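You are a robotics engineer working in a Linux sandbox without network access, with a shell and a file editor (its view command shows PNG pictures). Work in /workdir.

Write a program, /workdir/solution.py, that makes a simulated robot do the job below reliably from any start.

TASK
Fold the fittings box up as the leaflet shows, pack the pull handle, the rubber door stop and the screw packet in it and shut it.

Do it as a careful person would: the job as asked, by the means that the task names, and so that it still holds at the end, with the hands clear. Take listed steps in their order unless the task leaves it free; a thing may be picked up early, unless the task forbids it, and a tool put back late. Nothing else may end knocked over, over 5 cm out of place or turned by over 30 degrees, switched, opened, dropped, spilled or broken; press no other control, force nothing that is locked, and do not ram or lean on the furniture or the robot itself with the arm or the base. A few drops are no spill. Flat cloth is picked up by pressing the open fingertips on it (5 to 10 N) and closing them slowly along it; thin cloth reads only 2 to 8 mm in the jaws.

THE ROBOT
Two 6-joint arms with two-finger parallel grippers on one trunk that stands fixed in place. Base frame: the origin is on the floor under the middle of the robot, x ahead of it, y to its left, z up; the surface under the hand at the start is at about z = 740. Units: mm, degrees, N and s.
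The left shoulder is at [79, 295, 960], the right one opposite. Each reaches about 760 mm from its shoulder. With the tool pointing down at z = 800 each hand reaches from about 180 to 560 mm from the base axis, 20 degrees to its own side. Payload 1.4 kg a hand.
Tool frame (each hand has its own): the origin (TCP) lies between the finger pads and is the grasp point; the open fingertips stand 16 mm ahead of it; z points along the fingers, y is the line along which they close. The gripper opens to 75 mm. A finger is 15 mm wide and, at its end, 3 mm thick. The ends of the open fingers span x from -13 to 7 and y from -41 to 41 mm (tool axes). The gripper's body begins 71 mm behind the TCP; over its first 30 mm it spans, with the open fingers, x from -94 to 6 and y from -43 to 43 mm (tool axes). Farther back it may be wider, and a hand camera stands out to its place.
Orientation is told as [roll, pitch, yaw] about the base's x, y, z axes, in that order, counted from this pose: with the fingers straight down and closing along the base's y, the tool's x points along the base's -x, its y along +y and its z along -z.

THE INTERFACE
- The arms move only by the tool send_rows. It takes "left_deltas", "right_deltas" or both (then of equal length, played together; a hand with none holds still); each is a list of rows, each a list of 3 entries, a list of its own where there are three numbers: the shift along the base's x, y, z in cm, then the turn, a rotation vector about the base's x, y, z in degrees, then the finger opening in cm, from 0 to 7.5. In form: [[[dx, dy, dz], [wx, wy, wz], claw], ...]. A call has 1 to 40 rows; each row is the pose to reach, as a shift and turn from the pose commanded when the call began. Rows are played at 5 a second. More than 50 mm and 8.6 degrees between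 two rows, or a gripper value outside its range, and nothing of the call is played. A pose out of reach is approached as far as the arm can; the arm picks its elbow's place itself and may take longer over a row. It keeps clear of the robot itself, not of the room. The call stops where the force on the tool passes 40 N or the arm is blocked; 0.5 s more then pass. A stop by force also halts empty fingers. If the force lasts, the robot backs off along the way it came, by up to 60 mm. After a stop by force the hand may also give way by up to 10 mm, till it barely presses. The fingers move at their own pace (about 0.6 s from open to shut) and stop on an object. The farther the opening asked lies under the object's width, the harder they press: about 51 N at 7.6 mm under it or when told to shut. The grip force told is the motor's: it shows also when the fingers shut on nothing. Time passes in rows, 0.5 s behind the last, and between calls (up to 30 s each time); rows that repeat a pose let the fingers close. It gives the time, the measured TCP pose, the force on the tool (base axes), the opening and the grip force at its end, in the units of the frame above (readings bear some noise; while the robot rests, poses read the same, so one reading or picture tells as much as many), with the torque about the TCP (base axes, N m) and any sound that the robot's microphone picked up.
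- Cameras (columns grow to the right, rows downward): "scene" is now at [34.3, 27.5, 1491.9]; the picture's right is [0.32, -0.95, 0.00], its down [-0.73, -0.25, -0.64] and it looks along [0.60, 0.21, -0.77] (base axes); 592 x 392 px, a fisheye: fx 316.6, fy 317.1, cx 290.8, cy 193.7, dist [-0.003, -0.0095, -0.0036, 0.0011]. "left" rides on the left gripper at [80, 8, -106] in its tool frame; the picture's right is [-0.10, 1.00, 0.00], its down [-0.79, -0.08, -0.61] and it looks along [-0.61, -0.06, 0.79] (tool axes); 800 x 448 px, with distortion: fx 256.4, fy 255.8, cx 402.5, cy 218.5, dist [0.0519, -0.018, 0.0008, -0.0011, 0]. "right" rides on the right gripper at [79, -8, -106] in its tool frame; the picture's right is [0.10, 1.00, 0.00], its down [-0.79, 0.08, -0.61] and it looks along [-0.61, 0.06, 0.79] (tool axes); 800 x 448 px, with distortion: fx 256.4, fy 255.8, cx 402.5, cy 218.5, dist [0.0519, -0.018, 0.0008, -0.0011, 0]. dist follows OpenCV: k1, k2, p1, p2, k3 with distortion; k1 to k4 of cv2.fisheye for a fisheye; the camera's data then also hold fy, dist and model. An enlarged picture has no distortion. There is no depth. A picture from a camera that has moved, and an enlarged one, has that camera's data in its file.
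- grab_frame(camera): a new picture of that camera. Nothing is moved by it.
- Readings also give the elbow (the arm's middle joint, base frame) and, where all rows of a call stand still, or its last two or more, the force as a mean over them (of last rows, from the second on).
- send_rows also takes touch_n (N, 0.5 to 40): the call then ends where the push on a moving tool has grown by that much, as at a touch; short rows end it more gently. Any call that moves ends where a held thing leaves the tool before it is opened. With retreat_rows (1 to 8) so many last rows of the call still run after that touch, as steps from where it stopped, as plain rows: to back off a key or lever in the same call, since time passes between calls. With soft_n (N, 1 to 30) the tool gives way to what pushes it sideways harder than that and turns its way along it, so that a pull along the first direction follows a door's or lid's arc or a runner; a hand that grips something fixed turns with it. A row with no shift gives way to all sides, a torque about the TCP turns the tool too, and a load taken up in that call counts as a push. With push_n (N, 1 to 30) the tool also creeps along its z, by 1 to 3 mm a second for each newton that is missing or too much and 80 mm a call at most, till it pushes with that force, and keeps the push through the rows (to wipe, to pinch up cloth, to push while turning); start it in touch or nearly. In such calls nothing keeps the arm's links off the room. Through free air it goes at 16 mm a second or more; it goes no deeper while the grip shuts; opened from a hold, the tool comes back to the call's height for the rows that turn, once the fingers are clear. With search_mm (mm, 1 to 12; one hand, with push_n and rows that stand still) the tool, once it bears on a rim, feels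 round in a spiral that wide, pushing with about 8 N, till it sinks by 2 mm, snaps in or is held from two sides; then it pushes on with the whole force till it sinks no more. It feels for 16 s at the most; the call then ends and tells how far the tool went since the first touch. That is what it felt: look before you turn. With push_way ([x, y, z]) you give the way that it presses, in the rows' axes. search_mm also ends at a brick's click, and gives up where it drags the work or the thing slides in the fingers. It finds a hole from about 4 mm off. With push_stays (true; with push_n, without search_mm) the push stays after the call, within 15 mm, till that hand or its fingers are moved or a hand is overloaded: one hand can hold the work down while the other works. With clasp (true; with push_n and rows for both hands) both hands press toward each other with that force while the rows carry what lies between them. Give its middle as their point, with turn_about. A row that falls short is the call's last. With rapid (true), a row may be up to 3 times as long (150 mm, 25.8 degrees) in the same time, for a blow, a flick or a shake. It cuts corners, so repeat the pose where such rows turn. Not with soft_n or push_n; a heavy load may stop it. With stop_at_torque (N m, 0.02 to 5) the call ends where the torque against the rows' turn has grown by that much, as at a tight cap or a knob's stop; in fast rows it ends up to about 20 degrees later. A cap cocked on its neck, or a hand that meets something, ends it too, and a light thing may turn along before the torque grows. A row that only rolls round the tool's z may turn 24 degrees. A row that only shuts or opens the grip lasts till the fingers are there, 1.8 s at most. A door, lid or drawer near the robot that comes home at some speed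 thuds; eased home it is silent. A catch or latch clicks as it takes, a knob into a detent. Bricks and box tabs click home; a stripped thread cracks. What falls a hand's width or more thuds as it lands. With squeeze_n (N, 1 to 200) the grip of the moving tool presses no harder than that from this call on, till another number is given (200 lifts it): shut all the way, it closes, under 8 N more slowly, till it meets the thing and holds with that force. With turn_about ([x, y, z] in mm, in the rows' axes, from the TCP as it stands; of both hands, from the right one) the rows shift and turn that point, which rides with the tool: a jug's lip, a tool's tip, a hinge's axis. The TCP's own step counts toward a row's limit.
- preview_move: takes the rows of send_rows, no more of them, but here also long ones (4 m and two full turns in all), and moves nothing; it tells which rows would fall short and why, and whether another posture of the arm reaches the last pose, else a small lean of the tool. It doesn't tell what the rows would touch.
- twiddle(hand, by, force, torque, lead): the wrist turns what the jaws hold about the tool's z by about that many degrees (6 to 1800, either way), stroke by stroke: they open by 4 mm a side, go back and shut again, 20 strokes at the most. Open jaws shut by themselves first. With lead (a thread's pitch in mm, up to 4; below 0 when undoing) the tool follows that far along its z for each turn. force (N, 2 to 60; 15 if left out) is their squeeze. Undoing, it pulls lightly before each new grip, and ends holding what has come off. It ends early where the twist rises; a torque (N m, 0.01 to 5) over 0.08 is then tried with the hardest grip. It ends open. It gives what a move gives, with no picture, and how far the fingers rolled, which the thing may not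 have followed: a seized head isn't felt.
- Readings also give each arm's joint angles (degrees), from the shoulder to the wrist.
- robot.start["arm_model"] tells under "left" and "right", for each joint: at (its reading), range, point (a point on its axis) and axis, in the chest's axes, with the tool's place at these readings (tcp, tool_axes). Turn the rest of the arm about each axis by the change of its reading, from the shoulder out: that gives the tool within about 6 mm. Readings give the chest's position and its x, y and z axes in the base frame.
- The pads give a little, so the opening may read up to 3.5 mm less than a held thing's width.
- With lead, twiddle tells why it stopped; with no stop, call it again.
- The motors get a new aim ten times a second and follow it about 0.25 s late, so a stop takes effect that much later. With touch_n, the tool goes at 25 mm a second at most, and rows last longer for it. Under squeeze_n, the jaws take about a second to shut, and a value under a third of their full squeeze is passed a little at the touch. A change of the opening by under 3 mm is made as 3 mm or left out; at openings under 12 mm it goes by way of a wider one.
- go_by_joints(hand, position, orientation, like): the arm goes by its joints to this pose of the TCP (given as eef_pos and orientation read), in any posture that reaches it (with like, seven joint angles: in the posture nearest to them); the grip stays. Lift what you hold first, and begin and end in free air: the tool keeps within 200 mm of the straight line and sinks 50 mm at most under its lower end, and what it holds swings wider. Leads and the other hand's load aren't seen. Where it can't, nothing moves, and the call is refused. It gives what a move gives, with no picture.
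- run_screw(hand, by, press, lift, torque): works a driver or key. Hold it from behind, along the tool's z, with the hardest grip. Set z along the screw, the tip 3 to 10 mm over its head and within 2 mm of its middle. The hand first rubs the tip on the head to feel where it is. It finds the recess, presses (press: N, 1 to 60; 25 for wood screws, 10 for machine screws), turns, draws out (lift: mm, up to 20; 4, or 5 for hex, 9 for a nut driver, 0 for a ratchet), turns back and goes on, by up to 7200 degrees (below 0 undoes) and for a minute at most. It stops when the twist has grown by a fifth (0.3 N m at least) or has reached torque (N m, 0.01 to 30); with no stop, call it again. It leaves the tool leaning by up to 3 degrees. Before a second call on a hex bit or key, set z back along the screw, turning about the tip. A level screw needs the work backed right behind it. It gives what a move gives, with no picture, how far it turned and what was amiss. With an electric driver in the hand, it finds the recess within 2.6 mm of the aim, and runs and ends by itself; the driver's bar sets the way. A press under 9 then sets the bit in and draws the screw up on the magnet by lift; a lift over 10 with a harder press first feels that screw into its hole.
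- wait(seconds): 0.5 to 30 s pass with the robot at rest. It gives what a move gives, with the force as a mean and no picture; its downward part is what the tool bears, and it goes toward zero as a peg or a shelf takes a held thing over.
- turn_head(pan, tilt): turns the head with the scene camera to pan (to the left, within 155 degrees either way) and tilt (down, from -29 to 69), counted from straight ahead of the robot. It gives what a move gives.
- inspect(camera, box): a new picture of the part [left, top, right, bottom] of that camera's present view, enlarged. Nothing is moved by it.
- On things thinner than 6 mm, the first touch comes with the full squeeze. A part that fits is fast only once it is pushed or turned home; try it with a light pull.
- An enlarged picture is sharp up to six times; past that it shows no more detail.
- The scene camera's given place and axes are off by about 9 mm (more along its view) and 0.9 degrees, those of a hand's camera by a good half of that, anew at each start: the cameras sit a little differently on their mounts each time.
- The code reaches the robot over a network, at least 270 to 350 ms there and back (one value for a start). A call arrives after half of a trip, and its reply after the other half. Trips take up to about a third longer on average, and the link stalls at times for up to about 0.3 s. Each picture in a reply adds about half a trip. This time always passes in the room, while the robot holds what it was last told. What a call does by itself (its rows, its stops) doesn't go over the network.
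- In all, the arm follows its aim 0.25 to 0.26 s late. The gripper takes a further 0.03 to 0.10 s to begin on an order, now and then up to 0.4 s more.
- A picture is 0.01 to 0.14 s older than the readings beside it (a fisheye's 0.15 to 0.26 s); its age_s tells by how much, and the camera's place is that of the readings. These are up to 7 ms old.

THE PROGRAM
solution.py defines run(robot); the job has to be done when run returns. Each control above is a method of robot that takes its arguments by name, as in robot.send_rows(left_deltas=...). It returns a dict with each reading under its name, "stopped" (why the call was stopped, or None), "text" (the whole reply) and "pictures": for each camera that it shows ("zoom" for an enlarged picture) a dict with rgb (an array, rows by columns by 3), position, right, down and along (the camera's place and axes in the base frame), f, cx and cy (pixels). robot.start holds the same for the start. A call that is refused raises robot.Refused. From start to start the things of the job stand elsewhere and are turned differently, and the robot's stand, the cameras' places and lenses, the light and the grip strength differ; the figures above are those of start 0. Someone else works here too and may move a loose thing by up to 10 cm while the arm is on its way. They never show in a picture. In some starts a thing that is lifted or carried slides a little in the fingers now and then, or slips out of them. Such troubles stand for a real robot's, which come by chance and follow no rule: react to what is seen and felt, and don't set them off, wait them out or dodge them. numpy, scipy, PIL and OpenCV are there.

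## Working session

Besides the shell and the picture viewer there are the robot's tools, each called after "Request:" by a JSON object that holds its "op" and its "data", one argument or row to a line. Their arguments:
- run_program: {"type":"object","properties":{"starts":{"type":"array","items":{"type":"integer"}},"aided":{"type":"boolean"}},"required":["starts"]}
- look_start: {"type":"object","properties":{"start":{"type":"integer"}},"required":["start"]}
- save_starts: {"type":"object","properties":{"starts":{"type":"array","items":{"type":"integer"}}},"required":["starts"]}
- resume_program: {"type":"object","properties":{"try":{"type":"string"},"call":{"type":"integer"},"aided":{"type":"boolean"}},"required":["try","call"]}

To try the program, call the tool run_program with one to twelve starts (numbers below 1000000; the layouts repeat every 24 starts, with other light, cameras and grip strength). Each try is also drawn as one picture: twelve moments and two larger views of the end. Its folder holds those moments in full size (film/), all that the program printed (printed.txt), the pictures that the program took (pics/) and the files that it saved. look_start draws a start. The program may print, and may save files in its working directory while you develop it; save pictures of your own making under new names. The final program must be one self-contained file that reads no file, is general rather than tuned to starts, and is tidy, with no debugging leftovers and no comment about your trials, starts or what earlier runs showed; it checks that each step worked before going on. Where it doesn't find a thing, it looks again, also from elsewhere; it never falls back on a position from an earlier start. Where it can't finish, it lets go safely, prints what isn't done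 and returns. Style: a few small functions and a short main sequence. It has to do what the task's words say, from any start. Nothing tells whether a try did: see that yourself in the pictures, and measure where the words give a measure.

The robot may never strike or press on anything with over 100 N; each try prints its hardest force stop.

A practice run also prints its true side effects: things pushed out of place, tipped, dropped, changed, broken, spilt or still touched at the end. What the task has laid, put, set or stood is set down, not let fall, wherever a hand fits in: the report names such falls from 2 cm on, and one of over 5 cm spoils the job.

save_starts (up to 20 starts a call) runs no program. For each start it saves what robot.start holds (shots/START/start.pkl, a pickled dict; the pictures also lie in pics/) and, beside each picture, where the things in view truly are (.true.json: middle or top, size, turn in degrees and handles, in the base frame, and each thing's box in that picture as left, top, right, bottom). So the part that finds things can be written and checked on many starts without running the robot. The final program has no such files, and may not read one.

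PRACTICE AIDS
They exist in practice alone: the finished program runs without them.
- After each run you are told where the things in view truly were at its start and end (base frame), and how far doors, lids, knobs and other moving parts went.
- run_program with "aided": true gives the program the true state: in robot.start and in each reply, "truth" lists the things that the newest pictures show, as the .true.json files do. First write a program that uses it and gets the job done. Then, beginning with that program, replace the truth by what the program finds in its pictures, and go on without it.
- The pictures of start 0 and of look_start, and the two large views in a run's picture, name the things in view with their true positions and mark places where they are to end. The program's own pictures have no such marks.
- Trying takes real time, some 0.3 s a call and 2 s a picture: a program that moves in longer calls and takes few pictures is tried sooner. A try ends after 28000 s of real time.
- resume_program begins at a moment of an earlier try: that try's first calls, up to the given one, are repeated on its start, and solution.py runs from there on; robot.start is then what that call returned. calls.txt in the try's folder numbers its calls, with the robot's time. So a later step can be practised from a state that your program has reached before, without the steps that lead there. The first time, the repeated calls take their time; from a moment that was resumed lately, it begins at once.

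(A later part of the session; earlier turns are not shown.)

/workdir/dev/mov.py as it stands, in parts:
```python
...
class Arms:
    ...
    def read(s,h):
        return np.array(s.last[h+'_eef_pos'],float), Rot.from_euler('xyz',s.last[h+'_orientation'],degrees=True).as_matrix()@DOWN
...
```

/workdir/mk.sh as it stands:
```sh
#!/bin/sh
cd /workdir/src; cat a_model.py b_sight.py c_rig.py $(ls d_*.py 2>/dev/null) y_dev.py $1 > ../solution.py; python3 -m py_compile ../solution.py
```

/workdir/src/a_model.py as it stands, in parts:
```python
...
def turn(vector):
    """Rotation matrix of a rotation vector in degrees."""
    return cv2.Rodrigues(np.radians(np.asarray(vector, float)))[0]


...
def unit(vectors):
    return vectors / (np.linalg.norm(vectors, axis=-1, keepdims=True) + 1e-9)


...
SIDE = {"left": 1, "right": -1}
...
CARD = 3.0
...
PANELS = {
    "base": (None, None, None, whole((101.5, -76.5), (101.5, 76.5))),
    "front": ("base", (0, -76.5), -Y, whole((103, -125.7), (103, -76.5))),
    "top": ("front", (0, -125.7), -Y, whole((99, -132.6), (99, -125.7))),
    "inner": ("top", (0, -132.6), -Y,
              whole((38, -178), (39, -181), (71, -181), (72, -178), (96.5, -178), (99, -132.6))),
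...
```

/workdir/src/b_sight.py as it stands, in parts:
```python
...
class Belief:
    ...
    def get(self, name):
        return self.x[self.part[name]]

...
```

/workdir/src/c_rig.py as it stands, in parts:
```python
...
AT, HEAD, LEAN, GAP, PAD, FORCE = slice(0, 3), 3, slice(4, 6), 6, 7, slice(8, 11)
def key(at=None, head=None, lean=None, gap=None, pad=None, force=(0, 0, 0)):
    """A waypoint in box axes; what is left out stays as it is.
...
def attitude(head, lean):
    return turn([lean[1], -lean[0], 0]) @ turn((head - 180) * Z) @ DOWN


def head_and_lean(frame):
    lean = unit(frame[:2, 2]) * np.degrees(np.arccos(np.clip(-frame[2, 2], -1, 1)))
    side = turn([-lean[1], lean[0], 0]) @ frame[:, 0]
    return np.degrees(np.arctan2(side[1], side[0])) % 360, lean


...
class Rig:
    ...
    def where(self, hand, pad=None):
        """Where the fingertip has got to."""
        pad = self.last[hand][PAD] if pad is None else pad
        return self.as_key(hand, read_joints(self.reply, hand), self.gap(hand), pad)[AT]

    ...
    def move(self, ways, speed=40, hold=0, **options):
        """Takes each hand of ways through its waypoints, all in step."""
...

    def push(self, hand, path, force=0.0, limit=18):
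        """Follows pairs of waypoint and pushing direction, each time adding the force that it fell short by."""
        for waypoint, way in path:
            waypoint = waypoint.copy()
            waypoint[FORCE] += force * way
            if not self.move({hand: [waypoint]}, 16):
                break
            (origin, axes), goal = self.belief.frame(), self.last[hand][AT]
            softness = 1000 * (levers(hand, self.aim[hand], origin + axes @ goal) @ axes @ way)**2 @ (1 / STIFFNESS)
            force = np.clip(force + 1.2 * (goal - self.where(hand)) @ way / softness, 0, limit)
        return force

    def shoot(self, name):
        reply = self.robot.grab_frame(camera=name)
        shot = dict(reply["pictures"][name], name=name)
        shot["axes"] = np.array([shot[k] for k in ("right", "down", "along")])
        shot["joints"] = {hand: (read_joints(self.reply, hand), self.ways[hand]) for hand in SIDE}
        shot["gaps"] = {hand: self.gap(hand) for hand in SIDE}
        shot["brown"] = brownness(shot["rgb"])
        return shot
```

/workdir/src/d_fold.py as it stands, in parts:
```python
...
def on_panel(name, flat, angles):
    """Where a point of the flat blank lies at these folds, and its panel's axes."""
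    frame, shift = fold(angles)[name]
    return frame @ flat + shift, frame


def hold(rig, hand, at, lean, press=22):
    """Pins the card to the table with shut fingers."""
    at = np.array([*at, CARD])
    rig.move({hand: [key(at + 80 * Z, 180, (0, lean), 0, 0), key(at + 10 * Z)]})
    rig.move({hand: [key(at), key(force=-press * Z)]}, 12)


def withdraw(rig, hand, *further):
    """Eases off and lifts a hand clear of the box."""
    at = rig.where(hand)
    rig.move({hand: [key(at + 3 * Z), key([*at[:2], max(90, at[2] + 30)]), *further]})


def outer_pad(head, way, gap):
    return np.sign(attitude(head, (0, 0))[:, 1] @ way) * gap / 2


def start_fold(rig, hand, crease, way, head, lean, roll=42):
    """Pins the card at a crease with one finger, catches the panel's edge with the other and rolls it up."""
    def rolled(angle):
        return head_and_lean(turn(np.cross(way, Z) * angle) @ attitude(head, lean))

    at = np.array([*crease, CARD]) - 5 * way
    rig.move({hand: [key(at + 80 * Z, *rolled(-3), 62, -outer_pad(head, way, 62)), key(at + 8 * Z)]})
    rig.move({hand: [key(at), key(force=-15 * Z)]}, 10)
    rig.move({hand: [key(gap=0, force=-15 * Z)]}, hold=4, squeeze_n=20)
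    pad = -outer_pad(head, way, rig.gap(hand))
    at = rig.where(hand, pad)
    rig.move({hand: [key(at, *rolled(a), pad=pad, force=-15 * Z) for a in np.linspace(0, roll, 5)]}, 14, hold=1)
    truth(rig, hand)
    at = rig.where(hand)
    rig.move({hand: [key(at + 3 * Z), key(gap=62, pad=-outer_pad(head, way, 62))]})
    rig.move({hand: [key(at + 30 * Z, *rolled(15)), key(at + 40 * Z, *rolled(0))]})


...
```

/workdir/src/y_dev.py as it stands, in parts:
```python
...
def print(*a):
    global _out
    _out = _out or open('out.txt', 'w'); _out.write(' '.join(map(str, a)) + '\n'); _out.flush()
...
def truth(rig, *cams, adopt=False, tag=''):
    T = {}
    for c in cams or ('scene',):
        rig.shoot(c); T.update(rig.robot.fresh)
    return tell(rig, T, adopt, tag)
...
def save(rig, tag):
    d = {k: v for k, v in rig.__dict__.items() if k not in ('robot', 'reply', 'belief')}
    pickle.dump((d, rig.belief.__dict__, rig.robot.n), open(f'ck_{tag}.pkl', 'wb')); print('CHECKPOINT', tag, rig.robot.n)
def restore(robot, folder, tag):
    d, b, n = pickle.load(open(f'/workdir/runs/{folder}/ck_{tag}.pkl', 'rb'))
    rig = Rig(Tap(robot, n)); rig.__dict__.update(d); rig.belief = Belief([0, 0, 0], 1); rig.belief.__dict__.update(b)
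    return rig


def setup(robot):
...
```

```bash
cd /workdir; cat runs/018_start18/out.txt | cut -c1-230 | awk 'NR<=82 || /NOTE|CL|T /'
```

```text
   T 7  [383.  96.  -1.] tilt 0 
fit 510 0.24 [382.9  96.   -1.3]
fit 133 0.25 [382.7  96.   -1.4]
fit 163 0.27 [382.5  96.   -1.5]
fit 222 0.25 [382.3  96.   -1.5]
fit 283 0.28 [382.2  96.   -1.6]
fit 212 0.24 [382.2  96.   -1.6]
CHECKPOINT cal 26
27 r at=-15 55 13 o=180 0 -38 d=-1 0 -1 f=0 0 0 F=-1 0 -2 g=0
28 r at=-15 55 3 o=180 0 -38 d=-8 5 -7 f=0 0 -22 F=1 -2 -25 g=0
29 l at=96 -50 11 o=269 -3 20 d=-1 1 0 f=0 0 0 F=0 0 -2 g=62
30 l at=96 -50 3 o=269 -3 20 d=-1 1 0 f=0 0 -15 F=2 -1 -18 g=62
31 l at=96 -50 3 o=269 -3 20 d=5 2 0 f=0 0 -15 F=1 0 -14 g=38
32 l at=113 -48 2 o=278 40 22 d=-19 -1 -16 f=0 0 -15 F=2 0 -18 g=0
   T 33  [383.  96.  -1.] tilt 0 
34 l at=94 -49 -11 o=278 40 22 d=18 3 17 f=0 0 0 F=1 -2 0 g=61
35 l at=94 -49 26 o=270 0 20 d=1 0 0 f=0 0 0 F=6 1 0 g=62
   T 36  [383.  96.  -1.] tilt 0 
37 l at=157 -50 3 o=271 -1 20 d=-5 0 0 f=0 0 0 F=0 -1 -5 g=62
38 l at=149 -50 3 o=271 -1 20 d=4 -1 4 f=0 0 0 F=-5 -1 -2 g=62
39 l at=145 -50 14 o=270 0 20 d=-2 -3 -6 f=0 0 0 F=-5 -1 2 g=62
40 l at=137 -50 24 o=270 -1 20 d=-13 0 -5 f=-2 0 2 F=-4 -1 1 g=62
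41 l at=128 -50 32 o=270 -1 20 d=-5 1 -4 f=0 0 0 F=-6 -1 0 g=62
42 l at=117 -50 37 o=270 -1 20 d=-2 -3 -4 f=0 0 0 F=-5 0 1 g=62
43 l at=105 -50 39 o=270 -1 20 d=-4 0 -5 f=0 0 0 F=-5 -1 1 g=62
44 l at=95 -50 39 o=270 -1 20 d=-4 -2 -6 f=0 0 0 F=-5 -1 0 g=62
45 l at=86 -50 36 o=270 -1 20 d=-3 -2 -7 f=0 0 0 F=-5 -1 1 g=62
46 l at=77 -50 31 o=270 -1 20 d=-4 -2 -5 f=0 0 0 F=-5 0 1 g=62
47 l at=71 -50 24 o=270 -1 20 d=-4 -2 -4 f=0 0 0 F=-5 0 2 g=62
48 l at=71 -50 24 o=270 -1 20 d=0 0 -2 f=0 0 0 F=-1 0 2 g=62
   T 49 0.0 [383.  96.  -1.] tilt 0 
50 l at=83 -50 92 o=270 -1 20 d=-4 0 -2 f=0 0 0 F=0 -1 3 g=62
   T 51  [383.  96.  -1.] tilt 0 
52 l at=-96 -50 11 o=271 3 20 d=-7 -3 -4 f=0 0 0 F=0 1 -2 g=62
NOTE 53 ["left hand out of reach, approached as far as the arm can: row 5 (row 5: the arm would meet the robot's body; short by 5.0 mm and 1.0 degrees)"]
54 l at=-96 -50 3 o=271 3 20 d=-7 -1 0 f=0 0 0 F=3 0 -9 g=61
NOTE 55 ["left hand out of reach, approached as far as the arm can: row 2 (row 2: the arm would meet the robot's body; short by 7.0 mm and 1.0 degrees)"]
56 l at=-106 -51 1 o=271 1 20 d=9 0 3 f=0 0 0 F=3 1 -8 g=47
57 l at=-105 -52 4 o=262 -40 22 d=1 -3 -4 f=0 0 -15 F=4 1 -16 g=42
   T 58  [383.  96.  -1.] tilt 0 ns=46
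59 l at=-104 -54 3 o=262 -40 22 d=-1 0 1 f=0 0 0 F=-5 0 1 g=62
60 l at=-104 -54 40 o=270 0 20 d=-1 -3 -1 f=0 0 0 F=-4 0 1 g=62
   T 61  [383.  96.  -1.] tilt 0 ns=20
62 l at=-157 -50 3 o=270 0 20 d=-10 -7 2 f=0 0 0 F=4 1 -15 g=61
63 l at=-149 -50 3 o=270 0 20 d=-16 -7 4 f=0 0 0 F=8 2 -15 g=61
64 l at=-145 -50 14 o=270 0 20 d=-3 -2 1 f=0 0 0 F=2 -2 2 g=62
65 l at=-137 -50 24 o=270 0 20 d=-7 -2 -1 f=1 0 1 F=2 -2 3 g=62
66 l at=-128 -50 32 o=270 0 20 d=-10 -3 -1 f=2 0 1 F=4 -1 5 g=62
67 l at=-117 -50 37 o=270 0 20 d=-15 -4 -2 f=3 0 1 F=8 1 -1 g=62
68 l at=-105 -50 39 o=270 0 20 d=-16 -5 2 f=5 0 0 F=11 2 -5 g=63
69 l at=-95 -50 39 o=270 0 20 d=13 -2 -1 f=7 0 -2 F=7 2 0 g=62
70 l at=-86 -50 36 o=270 0 20 d=11 -2 -2 f=5 0 -3 F=7 2 -3 g=62
71 l at=-77 -50 31 o=270 -1 20 d=5 -1 0 f=3 0 -2 F=7 1 -5 g=62
72 l at=-71 -50 24 o=270 -1 20 d=0 -1 4 f=2 0 -2 F=5 1 -9 g=62
73 l at=-71 -50 24 o=270 -1 20 d=1 -2 3 f=2 0 -4 F=0 2 -12 g=62
   T 74 5.0054346875758355 [384.  96.  -2.] tilt 0 ns=141 nfe=-13 nbe=-13
75 l at=-82 -52 97 o=269 0 20 d=-1 -1 -1 f=0 0 0 F=0 0 3 g=62
   T 76  [384.  96.  -2.] tilt 0 ns=79 nfe=-1 nbe=-1
CHECKPOINT sides 76
77 l at=-128 -105 25 o=110 5 10 d=-5 0 -2 f=0 0 0 F=0 -1 -2 g=0
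78 l at=-113 -111 28 o=110 5 10 d=-6 1 -1 f=0 0 0 F=2 -1 -2 g=0
79 l at=-100 -111 31 o=110 5 10 d=-3 1 -2 f=1 0 0 F=4 0 0 g=0
80 l at=-88 -107 33 o=110 4 10 d=-4 -2 -3 f=1 1 0 F=4 2 1 g=0
81 l at=-78 -98 35 o=110 4 10 d=-3 0 -1 f=1 2 0 F=3 1 -1 g=0
82 l at=-71 -86 36 o=110 4 10 d=-5 1 -1 f=0 2 0 F=3 2 0 g=0
83 l at=-69 -73 37 o=110 3 10 d=-6 1 -3 f=0 2 0 F=3 2 0 g=0
84 l at=-70 -63 37 o=110 3 10 d=-6 -1 -1 f=-1 1 0 F=1 1 2 g=0
85 l at=-74 -54 36 o=110 3 10 d=-4 -1 0 f=-1 1 0 F=0 2 1 g=0
86 l at=-80 -46 35 o=110 3 10 d=-5 -2 -1 f=-1 1 0 F=-4 2 2 g=0
87 l at=-80 -46 35 o=110 3 10 d=1 -2 1 f=0 0 0 F=1 1 1 g=0
   T 88 0.7103048359675015 [384.  97.  -2.] tilt 0 ns=69 nfe=132 nbe=-1
89 l at=-100 -111 91 o=110 3 10 d=0 0 1 f=0 0 0 F=0 0 2 g=0
   T 90  [384.  97.  -2.] tilt 0 ns=69 nfe=73 nbe=-1
91 l at=130 -105 -20 o=110 5 10 d=-3 2 23 f=0 0 0 F=4 1 -13 g=0
92 l at=130 -111 -5 o=110 5 10 d=-3 5 10 f=0 0 0 F=-1 0 -2 g=0
93 l at=130 -111 8 o=110 5 10 d=1 -2 1 f=0 0 0 F=1 0 2 g=0
94 l at=130 -107 21 o=110 4 10 d=-2 -2 -6 f=0 0 0 F=-2 0 2 g=0
95 l at=130 -98 31 o=110 4 10 d=-5 4 -2 f=0 1 1 F=-1 0 3 g=0
96 l at=130 -86 38 o=110 4 10 d=-6 4 -5 f=0 1 0 F=-1 0 2 g=0
97 l at=130 -73 40 o=110 3 10 d=-2 1 -1 f=0 0 0 F=2 0 1 g=0
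98 l at=130 -63 39 o=110 3 10 d=-3 -2 -1 f=0 0 0 F=6 1 0 g=0
99 l at=130 -54 35 o=110 3 10 d=0 1 1 f=0 0 0 F=3 2 -1 g=0
   T 102 1.3888633654475944 [384.  97.  -2.] tilt 0 ns=69 nfe=73 nbe=-1
   T 104  [384.  97.  -2.] tilt 0 ns=69 nfe=73 nbe=-1
   T 120 1.0039929324273558 [384.  96.  -2.] tilt 0 ns=67 nfe=73 nbe=139
   T 122  [384.  96.  -2.] tilt 0 ns=67 nfe=73 nbe=76
   T 134 0.0 [384.  96.  -2.] tilt 0 ns=67 nfe=73 nbe=76
   T 136  [384.  96.  -2.] tilt 0 ns=67 nfe=73 nbe=76
   T 139  [384.  96.  -2.] tilt 0 ns=67 nfe=73
CHECKPOINT ears 139
```

```bash
cd /workdir; cat > src/e10.py <<'E'
def catch(rig, hand, edge, way, head, lean, gap, N, down=4):
    at = np.array([*edge, 0.]); pad = outer_pad(head, way, gap) if gap else -outer_pad(head, way, 6)
    VERBOSE[0] = 0
    rig.move({hand: [key(at + 7 * way + 25 * Z, head, lean, gap, pad), key(at + 7 * way + 6 * Z)]})
    rig.move({hand: [key(at + 7 * way, force=-down * Z), key(at, force=-down * Z - N * way)]}, 10, hold=1)
    d0 = rig.where(hand) - at
    rig.move({hand: [key(at, force=-N * way), key(at + 11 * Z - way, force=-N * way + Z)]}, 8, hold=1)
    truth(rig, hand, tag=f'{edge} {head} {lean} g{gap} N{N} dn{down} {d0.round()} {(rig.where(hand) - at).round()}')
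    rig.move({hand: [key(at + 10 * way + 25 * Z)]})
def run(robot):
    rig = restore(robot, '018_start18', 'cal'); F, L = rig.F, rig.L
    for h in SIDE: print(h, *[np.round(rig.belief.get(h + k), 2).tolist() for k in (' offset', ' sag', ' play')])
    hold(rig, L, (-15, 55), -38)
    rig.move({F: [key((120, -50, 80), 270, (0, 20), 75, 0)]})
    for s in (1, -1):
        for head, lin, along, gap, N in ((270, 6, 20, 75, 7), (270, 6, 20, 75, 11), (270, 6, 10 * (s > 0), 75, 7), (270, 6, 10 * (s > 0), 75, 11), (270 + s * 25, 0, 25, 75, 9), (270, 0, 10, 0, 9), (270, -10, 10, 0, 9), (180, 0 if s < 0 else -8, 45, 0, 9)):
            catch(rig, F, (s * 150.5, -50), s * X, head, (-s * lin, along), gap, N)
        rig.move({F: [key((s * 120, -50, 60), 240, (0, 20), 75, 0)]})
    for lean, gap, N in ((8, 62, 7), (30, 62, 7), (45, 0, 7), (30, 0, 5)):
        catch(rig, F, (0, -178), -Y, 180, (0, lean), gap, N)
E
./mk.sh e10.py
```

```text
(no output)
```

Request:
{"op": "resume_program", "data": {
  "try": "018_start18",
  "call": 26,
  "aided": true
}}

```text
start 18: the program ran to its end; ended at 239 s after 107 calls; force stops 2, the hardest at 41 N; side effects: fit box is still touched; picture: runs/019_start18/film.png
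truly, at the start (base frame, mm): fittings box middle [418.0, 125.0, 741.0], turned 176.0 degrees; pull handle middle [531.0, 391.0, 750.0], turned -100.0 degrees; fittings box inside top [417.0, 123.0, 743.0], turned 176.0 degrees; rubber door stop middle [724.0, 457.0, 750.0], turned -167.0 degrees; screw packet middle [626.0, -102.0, 750.0], turned 10.0 degrees; fittings box right lid wing middle [288.0, -67.0, 741.0], turned to 0.0 degrees (shut 90.0, open 0.0); fittings box right back ear middle [285.0, 33.0, 741.0], turned to 0.0 degrees (shut 90.0, open 0.0); fittings box lid middle [404.0, -72.0, 741.0], turned to 0.0 degrees (shut 90.0, open 0.0); fittings box back wall middle [410.0, 24.0, 741.0], turned to -0.0 degrees (shut 90.0, open 0.0); fittings box right side middle [292.0, 133.0, 741.0], turned to 0.0 degrees (shut 90.0, open 0.0); fittings box lid flap middle [397.0, -163.0, 741.0], turned to 0.0 degrees (shut 90.0, open 0.0); hanger screw middle [420.0, 553.0, 762.0], turned 0.0 degrees; hanger screw middle [420.0, 578.0, 762.0], turned 0.0 degrees; hanger screw middle [420.0, 603.0, 762.0], turned 0.0 degrees; screw block middle [420.0, 590.0, 750.0], turned -90.0 degrees; hanger screw middle [420.0, 628.0, 762.0], turned 0.0 degrees
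truly, at the end (base frame, mm): fittings box middle [412.0, 60.0, 742.0], turned 175.0 degrees; pull handle middle [531.0, 391.0, 750.0], turned -100.0 degrees; fittings box inside top [412.0, 59.0, 743.0], turned 175.0 degrees; rubber door stop middle [724.0, 457.0, 750.0], turned -167.0 degrees; screw packet middle [626.0, -102.0, 750.0], turned 10.0 degrees; fittings box back wall middle [404.0, -41.0, 741.0], turned to -0.0 degrees (shut 90.0, open 0.0); fittings box inner wall middle [425.0, 216.0, 742.0], turned to 0.0 degrees (shut 90.0, open 0.0); fittings box right side middle [287.0, 71.0, 742.0], turned to 2.2 degrees (shut 90.0, open 0.0); fittings box wall top middle [423.0, 189.0, 742.0], turned to 0.2 degrees (shut 90.0, open 0.0); fittings box right back ear middle [278.0, -29.0, 742.0], turned to -0.0 degrees (shut 90.0, open 0.0); fittings box front wall middle [421.0, 161.0, 742.0], turned to 0.2 degrees (shut 90.0, open 0.0); fittings box right front ear middle [295.0, 173.0, 742.0], turned to 0.0 degrees (shut 90.0, open 0.0); fittings box lid middle [396.0, -136.0, 741.0], turned to 0.0 degrees (shut 90.0, open 0.0); fittings box left side middle [538.0, 50.0, 742.0], turned to 0.9 degrees (shut 90.0, open 0.0); fittings box left back ear middle [529.0, -51.0, 742.0], turned to 0.1 degrees (shut 90.0, open 0.0); fittings box right lid wing middle [280.0, -130.0, 742.0], turned to 0.0 degrees (shut 90.0, open 0.0)
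truly, parts that move: fittings box right lid wing turns from 90 (shut) to 0 (open) degrees: 0 at the start, 0 to 0 on the way, 0 at the end; fittings box right back ear turns from 90 (shut) to 0 (open) degrees: 0 at the start, 0 to 0 on the way, -0 at the end; fittings box lid turns from 90 (shut) to 0 (open) degrees: 0 at the start, -0.1 to 0 on the way, 0 at the end; fittings box back wall turns from 90 (shut) to 0 (open) degrees: -0 at the start, -0 to 0.1 on the way, -0 at the end; fittings box right side turns from 90 (shut) to 0 (open) degrees: 0 at the start, 0 to 10.9 on the way, 2.2 at the end; fittings box lid flap turns from 90 (shut) to 0 (open) degrees: 0 at the start, 0 to 0 on the way, 0 at the end; fittings box front wall turns from 90 (shut) to 0 (open) degrees: -0 at the start, -0 to 0.6 on the way, 0.2 at the end; fittings box right front ear turns from 90 (shut) to 0 (open) degrees: -0 at the start, -0 to -0 on the way, 0 at the end
```

```bash
cd /workdir; cat runs/$(ls runs | tail -1)/out.txt | cut -c1-230
```

```text
left [1.5, 2.99, -1.94, 3.24, 1.38, 1.41] [0.0, -0.17, -0.06, -0.01, 0.0, -0.01] [0.24, 0.03, -0.04, 0.15, -0.13, 0.14]
right [-1.71, 2.16, -1.19, 2.58, -1.54, -0.87] [0.0, -0.11, -0.07, 0.01, 0.01, -0.01] [0.17, 0.02, -0.03, 0.11, -0.0, 0.09]
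27 r at=-15 55 13 o=180 0 -38 d=-1 0 0 f=0 0 0 F=-1 0 -2 g=0
28 r at=-15 55 3 o=180 0 -38 d=-5 4 -6 f=0 0 -22 F=2 -1 -26 g=0
29 l at=120 -50 80 o=270 0 20 d=-1 0 -2 f=0 0 0 F=6 2 1 g=75
   T 33 (150.5, -50) 270 (-6, 20) g75 N7 dn4 [-1.  1.  3.] [-2. -0.  9.] [383.  96.  -1.] tilt 0 fs=4
   T 38 (150.5, -50) 270 (-6, 20) g75 N11 dn4 [-7.  1.  2.] [-14.  -3.   6.] [376.  97.   2.] tilt 0 fs=2
   T 43 (150.5, -50) 270 (-6, 10) g75 N7 dn4 [-2.  0.  3.] [-48. -11.  11.] [375.  97.   2.] tilt 0 
   T 48 (150.5, -50) 270 (-6, 10) g75 N11 dn4 [-14.  -2.   2.] [-82. -12.  15.] [375.  97.   2.] tilt 0 
   T 53 (150.5, -50) 295 (0, 25) g75 N9 dn4 [-11.  -4.  11.] [-50.  -2.   5.] [375.  97.   2.] tilt 0 
   T 58 (150.5, -50) 270 (0, 10) g0 N9 dn4 [-8.  1.  3.] [-62.  -6.  15.] [375.  97.   2.] tilt 0 
   T 63 (150.5, -50) 270 (10, 10) g0 N9 dn4 [-7.  2.  2.] [-52. -16.   6.] [374.  97.   3.] tilt 0 
   T 68 (150.5, -50) 180 (8, 45) g0 N9 dn4 [-11.   1.   1.] [-10.  -0.   6.] [374.  97.   3.] tilt 0 fs=4
   T 74 (-150.5, -50) 270 (6, 20) g75 N7 dn4 [-12.  -7.  -1.] [-7. -8.  7.] [377.  98.   2.] tilt 0 fs=1 ns=9
   T 79 (-150.5, -50) 270 (6, 20) g75 N11 dn4 [-4. -9. -3.] [  9. -10.   7.] [387.  94.   0.] tilt 0 fs=1 ns=9
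   T 84 (-150.5, -50) 270 (6, 0) g75 N7 dn4 [ 3.  2. -3.] [ 6.  2. 11.] [387.  94.   0.] tilt 0 fs=1 ns=11
   T 89 (-150.5, -50) 270 (6, 0) g75 N11 dn4 [ 4. -0. -3.] [ 6. -1.  0.] [387.  94.   0.] tilt 0 fs=1 ns=2
NOTE 92 ['stopped in row 5 (left hand): the force on the tool passed its limit at 40 N (the readings are from after the stop); the commanded pose is now the measured one']
NOTE 93 ['stopped in row 5 (left hand): the force on the tool passed its limit at 41 N (the readings are from after the stop); the commanded pose is now the measured one']
   T 94 (-150.5, -50) 245 (0, 25) g75 N9 dn4 [-10.  -2.  20.] [-6.  1. 22.] [388.  94.   0.] tilt 0 fs=1 ns=2
NOTE 96 ["left hand out of reach, approached as far as the arm can: row 6 (row 6: the arm would meet the robot's body; short by 7.0 mm and 5.0 degrees)"]
   T 100 (-150.5, -50) 270 (0, 10) g0 N9 dn4 [ 3. -5. -2.] [69. 26. 37.] [393.  94.  -2.] tilt 0 fs=1 ns=2
   T 105 (-150.5, -50) 270 (-10, 10) g0 N9 dn4 [ 4.  0. -3.] [64. 31. 28.] [401.  91.  -3.] tilt 0 fs=1 ns=2
NOTE 107 ["left hand out of reach, approached as far as the arm can: row 10 (row 10: the arm would meet the robot's body; short by 6.0 mm and 5.0 degrees)"]
   T 111 (-150.5, -50) 180 (0, 45) g0 N9 dn4 [ 4. -3. -1.] [75. 22. 29.] [410.  86.  -4.] tilt 0 fs=1 ns=2
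   T 117 (0, -178) 180 (0, 8) g62 N7 dn4 [-3. -3. -3.] [ 2. 29. 11.] [412.  62.  -5.] tilt 0 fs=1 ns=2
   T 122 (0, -178) 180 (0, 30) g62 N7 dn4 [-4. 28.  4.] [-8. 29. 17.] [412.  60.  -5.] tilt 0 fs=1 ns=2
   T 127 (0, -178) 180 (0, 45) g0 N7 dn4 [-5. 19.  2.] [-10.  24.  22.] [412.  60.  -5.] tilt 0 fs=1 ns=2
   T 132 (0, -178) 180 (0, 30) g0 N5 dn4 [-3. 13. -0.] [-7. 17. 15.] [412.  60.  -5.] tilt 0 fs=1 ns=2
```

```bash
cd /workdir; cat > src/e11.py <<'E'
def trial(rig, hand, crease, way, head, lean, tilt, press, squeeze, roll=13):
    def rolled(angle):
        return head_and_lean(turn(np.cross(way, Z) * angle) @ attitude(head, lean))
    at = np.array([*crease, CARD]) - 8 * way
    rig.move({hand: [key(at + 30 * Z, *rolled(tilt), 64, -outer_pad(head, way, 64)), key(at + 8 * Z)]})
    rig.move({hand: [key(at), key(force=-press * Z)]}, 10)
    d0 = rig.where(hand) - at
    rig.move({hand: [key(gap=0, force=-press * Z)]}, hold=3, squeeze_n=squeeze)
    pad = -outer_pad(head, way, rig.gap(hand)); g0 = rig.gap(hand)
    p = rig.where(hand, pad)
    rig.move({hand: [key(p, *rolled(a), pad=pad, force=-press * Z) for a in (tilt, roll)]}, 14)
    truth(rig, hand, adopt=True, tag=f'{crease} {lean} tilt{tilt} p{press} sq{squeeze} d0{d0.round()} in={(p - at) @ way - 8:.0f} g={g0},{rig.gap(hand)}')
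    p = rig.where(hand)
    rig.move({hand: [key(p + 3 * Z), key(gap=62, pad=-outer_pad(head, way, 62)), key(p + 30 * Z, *rolled(0))]})
def run(robot):
    rig = restore(robot, '018_start18', 'cal'); F, L = rig.F, rig.L; VERBOSE[0] = 0
    hold(rig, L, (-15, 55), -38)
    rig.move({F: [key((120, -50, 80), 270, (0, 20), 75, 0)]})
    for along, tilt, press, sq in ((20, -3, 15, 20), (20, -1, 15, 20), (20, -3, 24, 20), (20, -1, 24, 20), (20, -2, 24, 14), (10, -3, 15, 20), (10, -1, 24, 20), (10, -3, 24, 16), (20, 1, 24, 20)):
        trial(rig, F, (101.5, -50), X, 270, (0, along), tilt, press, sq)
    for along, tilt, press, sq in ((0, -3, 15, 20), (0, -1, 22, 20), (0, -2, 22, 14)):
        trial(rig, F, (0, -125.7), -Y, 180, (along, 0), tilt, press, sq)
E
./mk.sh e11.py
```

```text
(no output)
```

Request:
{"op": "resume_program", "data": {
  "try": "018_start18",
  "call": 26,
  "aided": true
}}

```text
start 18: the program ran to its end; ended at 214 s after 75 calls; force stops 0; side effects: fit box is still touched; picture: runs/020_start18/film.png
truly, at the start (base frame, mm): fittings box middle [418.0, 125.0, 741.0], turned 176.0 degrees; pull handle middle [531.0, 391.0, 750.0], turned -100.0 degrees; fittings box inside top [417.0, 123.0, 743.0], turned 176.0 degrees; rubber door stop middle [724.0, 457.0, 750.0], turned -167.0 degrees; screw packet middle [626.0, -102.0, 750.0], turned 10.0 degrees; fittings box right lid wing middle [288.0, -67.0, 741.0], turned to 0.0 degrees (shut 90.0, open 0.0); fittings box right back ear middle [285.0, 33.0, 741.0], turned to 0.0 degrees (shut 90.0, open 0.0); fittings box lid middle [404.0, -72.0, 741.0], turned to 0.0 degrees (shut 90.0, open 0.0); fittings box back wall middle [410.0, 24.0, 741.0], turned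 to -0.0 degrees (shut 90.0, open 0.0); fittings box right side middle [292.0, 133.0, 741.0], turned to 0.0 degrees (shut 90.0, open 0.0); fittings box lid flap middle [397.0, -163.0, 741.0], turned to 0.0 degrees (shut 90.0, open 0.0); hanger screw middle [420.0, 553.0, 762.0], turned 0.0 degrees; hanger screw middle [420.0, 578.0, 762.0], turned 0.0 degrees; hanger screw middle [420.0, 603.0, 762.0], turned 0.0 degrees; screw block middle [420.0, 590.0, 750.0], turned -90.0 degrees; hanger screw middle [420.0, 628.0, 762.0], turned 0.0 degrees
truly, at the end (base frame, mm): fittings box middle [386.0, 97.0, 741.0], turned 178.0 degrees; pull handle middle [531.0, 391.0, 750.0], turned -100.0 degrees; fittings box inside top [385.0, 96.0, 743.0], turned 178.0 degrees; rubber door stop middle [724.0, 457.0, 750.0], turned -167.0 degrees; screw packet middle [626.0, -102.0, 750.0], turned 10.0 degrees; fittings box back wall middle [383.0, -4.0, 742.0], turned to 0.0 degrees (shut 90.0, open 0.0); fittings box inner wall middle [390.0, 254.0, 742.0], turned to 0.1 degrees (shut 90.0, open 0.0); fittings box wall top middle [389.0, 227.0, 742.0], turned to -0.0 degrees (shut 90.0, open 0.0); fittings box front wall middle [388.0, 199.0, 742.0], turned to 0.0 degrees (shut 90.0, open 0.0); fittings box right back ear middle [257.0, 0.0, 742.0], turned to 0.0 degrees (shut 90.0, open 0.0); fittings box right side middle [259.0, 101.0, 742.0], turned to 0.0 degrees (shut 90.0, open 0.0); fittings box lid middle [380.0, -100.0, 742.0], turned to -0.0 degrees (shut 90.0, open 0.0); fittings box right front ear middle [262.0, 203.0, 742.0], turned to 0.0 degrees (shut 90.0, open 0.0); fittings box left front ear middle [514.0, 196.0, 744.0], turned to 0.0 degrees (shut 90.0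, open 0.0); fittings box left back ear middle [509.0, -7.0, 744.0], turned to 0.0 degrees (shut 90.0, open 0.0); fittings box left side middle [511.0, 94.0, 744.0], turned to 6.5 degrees (shut 90.0, open 0.0)
truly, parts that move: fittings box right lid wing turns from 90 (shut) to 0 (open) degrees: 0 at the start, 0 to 0 on the way, 0 at the end; fittings box right back ear turns from 90 (shut) to 0 (open) degrees: 0 at the start, 0 to 0 on the way, 0 at the end; fittings box lid turns from 90 (shut) to 0 (open) degrees: 0 at the start, -0.1 to 0 on the way, -0 at the end; fittings box back wall turns from 90 (shut) to 0 (open) degrees: -0 at the start, -0 to -0 on the way, 0 at the end; fittings box right side turns from 90 (shut) to 0 (open) degrees: 0 at the start, 0 to 0 on the way, 0 at the end; fittings box lid flap turns from 90 (shut) to 0 (open) degrees: 0 at the start, 0 to 0 on the way, 0 at the end; fittings box inner wall turns from 90 (shut) to 0 (open) degrees: -0 at the start, -0.1 to 8.6 on the way, 0.1 at the end; fittings box wall top turns from 90 (shut) to 0 (open) degrees: -0 at the start, -0.1 to 9.1 on the way, -0 at the end
```

```bash
cd /workdir; cat runs/$(ls runs | tail -1)/out.txt | cut -c1-230
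```

```text
   T 34 (101.5, -50) (0, 20) tilt-3 p15 sq20 d0[-1.  1.  0.] in=10 g=38.6,5.7 [383.  96.  -1.] tilt 0 
   T 40 (101.5, -50) (0, 20) tilt-1 p15 sq20 d0[-2.  0. -2.] in=-4 g=52.3,44.7 [383.  96.  -1.] tilt 0 fs=16
   T 46 (101.5, -50) (0, 20) tilt-3 p24 sq20 d0[-3. -2. -2.] in=6 g=44.9,40.1 [384.  96.  -2.] tilt 0 fs=15
   T 52 (101.5, -50) (0, 20) tilt-1 p24 sq20 d0[-3. -1. -5.] in=-5 g=52.7,47.0 [384.  97.  -2.] tilt 0 fs=18
   T 58 (101.5, -50) (0, 20) tilt-2 p24 sq14 d0[-4. -3. -4.] in=1 g=47.2,44.5 [384.  97.  -2.] tilt 0 fs=18
   T 64 (101.5, -50) (0, 10) tilt-3 p15 sq20 d0[-1.  1.  1.] in=3 g=47.0,43.0 [385.  97.  -2.] tilt 0 fs=17
   T 70 (101.5, -50) (0, 10) tilt-1 p24 sq20 d0[-2. -0. -3.] in=-6 g=54.2,52.1 [385.  97.  -2.] tilt 0 fs=21
   T 76 (101.5, -50) (0, 10) tilt-3 p24 sq16 d0[-2.  2. -3.] in=7 g=46.4,39.3 [385.  97.  -2.] tilt 0 fs=15
   T 82 (101.5, -50) (0, 20) tilt1 p24 sq20 d0[-3. -0. -3.] in=-9 g=57.1,53.3 [385.  97.  -2.] tilt 0 fs=22
   T 88 (0, -125.7) (0, 0) tilt-3 p15 sq20 d0[-4. -1. -2.] in=15 g=37.8,0.0 [385.  97.  -2.] tilt 0 fs=6
   T 94 (0, -125.7) (0, 0) tilt-1 p22 sq20 d0[-5. -1. -6.] in=-7 g=63.8,62.6 [385.  97.  -2.] tilt 0 top=8 inner=9 fs=6
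   T 100 (0, -125.7) (0, 0) tilt-2 p22 sq14 d0[-5. -4. -6.] in=-4 g=61.3,60.7 [386.  97.  -2.] tilt 0 top=9 inner=8 fs=6
```

```bash
cd /workdir; python3 - <<'E'
s=open('src/c_rig.py').read()
a=s.index('    def push(self'); b=s.index("    def shoot")
s=s[:a]+'''    def insist(self, hand, way, most):
        """Pushes harder along way, up to most newtons, till the fingertip gets to its last waypoint."""
        for _ in range(4):
            goal, force = self.last[hand][AT], self.last[hand][FORCE]
            short = (goal - self.where(hand)) @ way
            if short < 2 or force @ way >= most:
                break
            self.move({hand: [key(goal, force=force + way * np.clip(short / 3, 1, 3))]}, 16)

'''+s[b:]
open('src/c_rig.py','w').write(s)
s=open('src/d_fold.py').read()
s=s[:s.index('def start_fold')]+'''def start_fold(rig, hand, crease, way, head, lean, roll=45):
    """Pins the card at a crease with one finger, catches the panel's edge with the other and rolls it up."""
    def rolled(angle):
        return head_and_lean(turn(np.cross(way, Z) * angle) @ attitude(head, lean))

    at, press = np.array([*crease, CARD]) - 5 * way, -22 * Z
    rig.move({hand: [key(at + 80 * Z, *rolled(-1), 66, -outer_pad(head, way, 66)), key(at + 8 * Z)]})
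    rig.move({hand: [key(at), key(force=press), key(gap=0, force=press)]}, 10, hold=2, squeeze_n=17)
    pad = -outer_pad(head, way, rig.gap(hand))
    at = np.r_[rig.where(hand, pad)[:2], CARD]
    rig.move({hand: [key(at, *rolled(a), pad=pad, force=press * (1 - a / 100)) for a in np.linspace(0, roll, 5)]}, 20)
    truth(rig, hand)
    rig.move({hand: [key(at + 3 * Z), key(gap=66, pad=-outer_pad(head, way, 66)), key(at + 45 * Z, *rolled(0))]})


def edge_path(name, edge, poses, overlap, force):
    """Waypoints on which a finger carries a panel's edge through these folds."""
    way, keys = PANELS[name][2], []
    for number, angles in enumerate(poses):
        at, frame = on_panel(name, [*edge, 0], angles)
        at = at - overlap * (Z if frame[2, 2] > 0 else frame @ way)
        keys.append(key(at, force=frame[:, 2] * force * (0.25 + 0.75 * number / (len(poses) - 1))))
    return keys


def bend(rig, hand, name, edge, poses, force, overlap=11):
    """Takes a panel's raised edge with the inside of the outer finger and pushes it round."""
    way, path = PANELS[name][2], edge_path(name, edge, poses, overlap, force)
    at, pad = path[0][AT] + 9 * way, outer_pad(rig.last[hand][HEAD], way, 75)
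    rig.move({hand: [key(at + 35 * Z, gap=75, pad=pad), key(at)]})
    rig.move({hand: path}, 14, hold=1)
    rig.insist(hand, unit(path[-1][FORCE]), 2.5 * force)
    truth(rig, hand)
    at = rig.where(hand)
    rig.move({hand: [key(at + 25 * Z + 12 * way), key(at + 70 * Z + 12 * way)]}, 20)


def sweep(name, first, last):
    return [{name: angle} for angle in np.linspace(first, last, 10)]


def fold_ear(rig, hand, name, head, lean):
    """Swings a standing ear in with the shut fingers."""
    _, (u, v), way, _ = PANELS[name]
    path = []
    for angle in (-35, 0, 25, 50, 75, 100, 125, 150):
        at, frame = on_panel(name, np.array([np.sign(u) * 128, v, -5]) + 40 * way, {**rig.belief.angles(), name: angle})
        path.append(key(at, force=frame[:, 2] * (angle > 0)))
    at = path[0][AT]
    rig.move({hand: [key(at + 60 * Z, head, lean, 0, 0), key(at)]})
    rig.move({hand: path[1:]}, 16, hold=1)
    truth(rig, hand)
    rig.move({hand: [key(path[5][AT]), key(path[3][AT]), key(path[2][AT] + 60 * Z)]}, 25)


def front_poses(*stages):
    steps = [np.linspace(a, b, 4)[:3] for a, b in zip(stages, stages[1:])] + [stages[-1:]]
    return [dict(zip(("front", "top", "inner"), angles)) for angles in np.concatenate(steps)]


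def roll_over(rig, hand):
    """Carries the inner wall over the ears with one finger and squeezes it home against the other."""
    path = edge_path("inner", (-10, -166), front_poses((35, 28, 24), (90, 35, 30), (92, 60, 55)), 0, 2.5)
    rig.move({hand: [key(path[0][AT] + 40 * Z, 180, (0, 0), 56, 30), key(path[0][AT])]})
    rig.move({hand: path[:4]}, 14); truth(rig, hand)
    rig.move({hand: path[4:]}, 14); truth(rig, hand)
    for angle in (60, 68, 76, 83, 90):
        at, frame = on_panel("inner", [-10, -166, 0], {"front": 90, "top": angle, "inner": angle})
        gap = at[1] + 78
        rig.move({hand: [key(at - gap / 2 * Y, gap=gap, pad=0, force=3 * frame[2, 2] * Z)]}, 14, squeeze_n=35)
        truth(rig, hand)
    rig.move({hand: [key(gap=0)]}, hold=3); truth(rig, hand)
    rig.move({hand: [key(gap=50)]}, hold=1); truth(rig, hand)
    withdraw(rig, hand)
'''
open('src/d_fold.py','w').write(s)
E
cat > src/e9.py <<'E'
def sides(rig, F, L):
    hold(rig, L, (-15, 55), -38)
    for n, s in (('far side', 1), ('near side', -1)):
        start_fold(rig, F, (s * 101.5, -50), s * X, 270, (0, 20)); truth(rig, F, adopt=True)
        bend(rig, F, n, (s * 150.5, -50), sweep(n, 22, 158), 4); truth(rig, F, adopt=True)
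def ears(rig, F, L):
    for n in ('near', 'far'):
        fold_ear(rig, F, n + ' front ear', 110, (5, 10)); truth(rig, F, adopt=True)
    withdraw(rig, F, key((0, -120, 110), 180, (0, 30)))
    withdraw(rig, L, key((0, 140, 110), 180, (0, -20)))
    hold(rig, F, (-15, -10), 28, 12)
    for n in ('near', 'far'):
        fold_ear(rig, L, n + ' back ear', 235, (12, -15)); truth(rig, L, adopt=True)
    withdraw(rig, L, key((0, 140, 110), 180, (0, -20)))
    withdraw(rig, F, key((0, -180, 110), 180, (0, 0))); truth(rig, 'scene', adopt=True)
def front(rig, F, L):
    hold(rig, L, (-15, 40), -25)
    start_fold(rig, F, (-10, -125.7), -Y, 180, (0, 0), 45); truth(rig, F, adopt=True)
    bend(rig, F, 'inner', (-10, -178), front_poses((3, 7, 7), (45, 15, 12), (90, 28, 19), (92, 60, 55)), 2, 9); truth(rig, F, adopt=True)
def over(rig, F, L):
    roll_over(rig, F); truth(rig, F, 'scene', adopt=True)
STEPS = [sides, ears, front, over]
E
cat > src/z_run.py <<'E'
def run(robot):
    if FROM is None or 'dry' in os.getcwd():
        VERBOSE[0] = 0; rig = setup(robot); VERBOSE[0] = 1; steps = STEPS
    else:
        rig = restore(robot, *FROM); names = ['cal'] + [f.__name__ for f in STEPS]; steps = STEPS[names.index(FROM[1]):]
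    for f in steps:
        VERBOSE[0] = int(f.__name__ not in QUIET)
        f(rig, rig.F, rig.L); save(rig, f.__name__)
        if f.__name__ == TO: break
E
cat > mk.sh <<'E'
#!/bin/sh
# mk.sh experiment [folder tag|- -] [to] [quiet steps]
cd /workdir/src; cat a_model.py b_sight.py c_rig.py $(ls d_*.py 2>/dev/null) y_dev.py z_run.py $1 > ../solution.py
if [ -z "$2" -o "$2" = - ]; then echo "FROM = None"; else echo "FROM = ('$2', '$3')"; grep "CHECKPOINT $3" ../runs/$2/out.txt >&2; fi >> ../solution.py
echo "TO = '$4'; QUIET = '$5'" >> ../solution.py
python3 -m py_compile ../solution.py
E
cat > last.sh <<'E'
#!/bin/sh
cd /workdir; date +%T; n=$(ls runs | tail -1 | cut -c1-3); for d in runs/${n}_*; do echo "== $d"; cat $d/out.txt $d/printed.txt | cut -c1-${2:-200} | grep -E "${1:-.}"; done
E
chmod +x last.sh; ./mk.sh e9.py 018_start18 cal; python3 dry.py
```

```text
CHECKPOINT cal 21
CHECKPOINT sides 45
CHECKPOINT ears 72
CLOSE 77 22
CLOSE 82 6
CHECKPOINT front 85
CHECKPOINT over 107
CHECKPOINT cal 26
```

```bash
cd /workdir; sed -i 's/hold(rig, L, (-15, 40), -25)/hold(rig, L, (-25, 48), -30)/' src/e9.py; ./mk.sh e9.py 018_start18 cal; python3 dry.py
```

```text
CHECKPOINT cal 21
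CHECKPOINT sides 45
CHECKPOINT ears 72
CHECKPOINT front 85
CHECKPOINT over 107
CHECKPOINT cal 26
```

Request:
{"op": "resume_program", "data": {
  "try": "018_start18",
  "call": 26,
  "aided": true
}}

```text
start 18: the program ran to its end; ended at 234 s after 92 calls; force stops 1, the hardest at 53 N; side effects: fit box is still touched; picture: runs/021_start18/film.png
truly, at the start (base frame, mm): fittings box middle [418.0, 125.0, 741.0], turned 176.0 degrees; pull handle middle [531.0, 391.0, 750.0], turned -100.0 degrees; fittings box inside top [417.0, 123.0, 743.0], turned 176.0 degrees; rubber door stop middle [724.0, 457.0, 750.0], turned -167.0 degrees; screw packet middle [626.0, -102.0, 750.0], turned 10.0 degrees; fittings box right lid wing middle [288.0, -67.0, 741.0], turned to 0.0 degrees (shut 90.0, open 0.0); fittings box right back ear middle [285.0, 33.0, 741.0], turned to 0.0 degrees (shut 90.0, open 0.0); fittings box lid middle [404.0, -72.0, 741.0], turned to 0.0 degrees (shut 90.0, open 0.0); fittings box back wall middle [410.0, 24.0, 741.0], turned to -0.0 degrees (shut 90.0, open 0.0); fittings box right side middle [292.0, 133.0, 741.0], turned to 0.0 degrees (shut 90.0, open 0.0); fittings box lid flap middle [397.0, -163.0, 741.0], turned to 0.0 degrees (shut 90.0, open 0.0); hanger screw middle [420.0, 553.0, 762.0], turned 0.0 degrees; hanger screw middle [420.0, 578.0, 762.0], turned 0.0 degrees; hanger screw middle [420.0, 603.0, 762.0], turned 0.0 degrees; screw block middle [420.0, 590.0, 750.0], turned -90.0 degrees; hanger screw middle [420.0, 628.0, 762.0], turned 0.0 degrees
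truly, at the end (base frame, mm): fittings box middle [351.0, 86.0, 741.0], turned -170.0 degrees; pull handle middle [531.0, 391.0, 750.0], turned -100.0 degrees; fittings box inside top [352.0, 84.0, 743.0], turned -170.0 degrees; rubber door stop middle [724.0, 457.0, 750.0], turned -167.0 degrees; screw packet middle [626.0, -102.0, 750.0], turned 10.0 degrees; fittings box back wall middle [368.0, -14.0, 741.0], turned to 0.0 degrees (shut 90.0, open 0.0); fittings box front wall middle [335.0, 186.0, 742.0], turned to 0.5 degrees (shut 90.0, open 0.0); fittings box right back ear middle [244.0, -35.0, 742.0], turned to 0.0 degrees (shut 90.0, open 0.0); fittings box wall top middle [330.0, 213.0, 742.0], turned to 0.5 degrees (shut 90.0, open 0.0); fittings box right side middle [227.0, 65.0, 742.0], turned to 0.0 degrees (shut 90.0, open 0.0); fittings box inner wall middle [325.0, 239.0, 749.0], turned to 15.4 degrees (shut 90.0, open 0.0); fittings box left back ear middle [474.0, 4.0, 765.0], turned to -4.3 degrees (shut 90.0, open 0.0); fittings box left front ear middle [437.0, 204.0, 766.0], turned to 1.3 degrees (shut 90.0, open 0.0); fittings box left side middle [455.0, 103.0, 766.0], turned to 81.3 degrees (shut 90.0, open 0.0); fittings box lid middle [384.0, -109.0, 741.0], turned to -0.0 degrees (shut 90.0, open 0.0); fittings box right front ear middle [210.0, 166.0, 742.0], turned to 0.0 degrees (shut 90.0, open 0.0)
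truly, parts that move: fittings box right lid wing turns from 90 (shut) to 0 (open) degrees: 0 at the start, 0 to 0 on the way, 0 at the end; fittings box right back ear turns from 90 (shut) to 0 (open) degrees: 0 at the start, 0 to 0 on the way, 0 at the end; fittings box lid turns from 90 (shut) to 0 (open) degrees: 0 at the start, 0 to 0 on the way, -0 at the end; fittings box back wall turns from 90 (shut) to 0 (open) degrees: -0 at the start, -0 to -0 on the way, 0 at the end; fittings box right side turns from 90 (shut) to 0 (open) degrees: 0 at the start, 0 to 1.2 on the way, 0 at the end; fittings box lid flap turns from 90 (shut) to 0 (open) degrees: 0 at the start, 0 to 0 on the way, 0 at the end; fittings box inner wall turns from 90 (shut) to 0 (open) degrees: -0 at the start, -0 to 37.3 on the way, 15.4 at the end; fittings box wall top turns from 90 (shut) to 0 (open) degrees: -0 at the start, -0 to 10 on the way, 0.5 at the end
```

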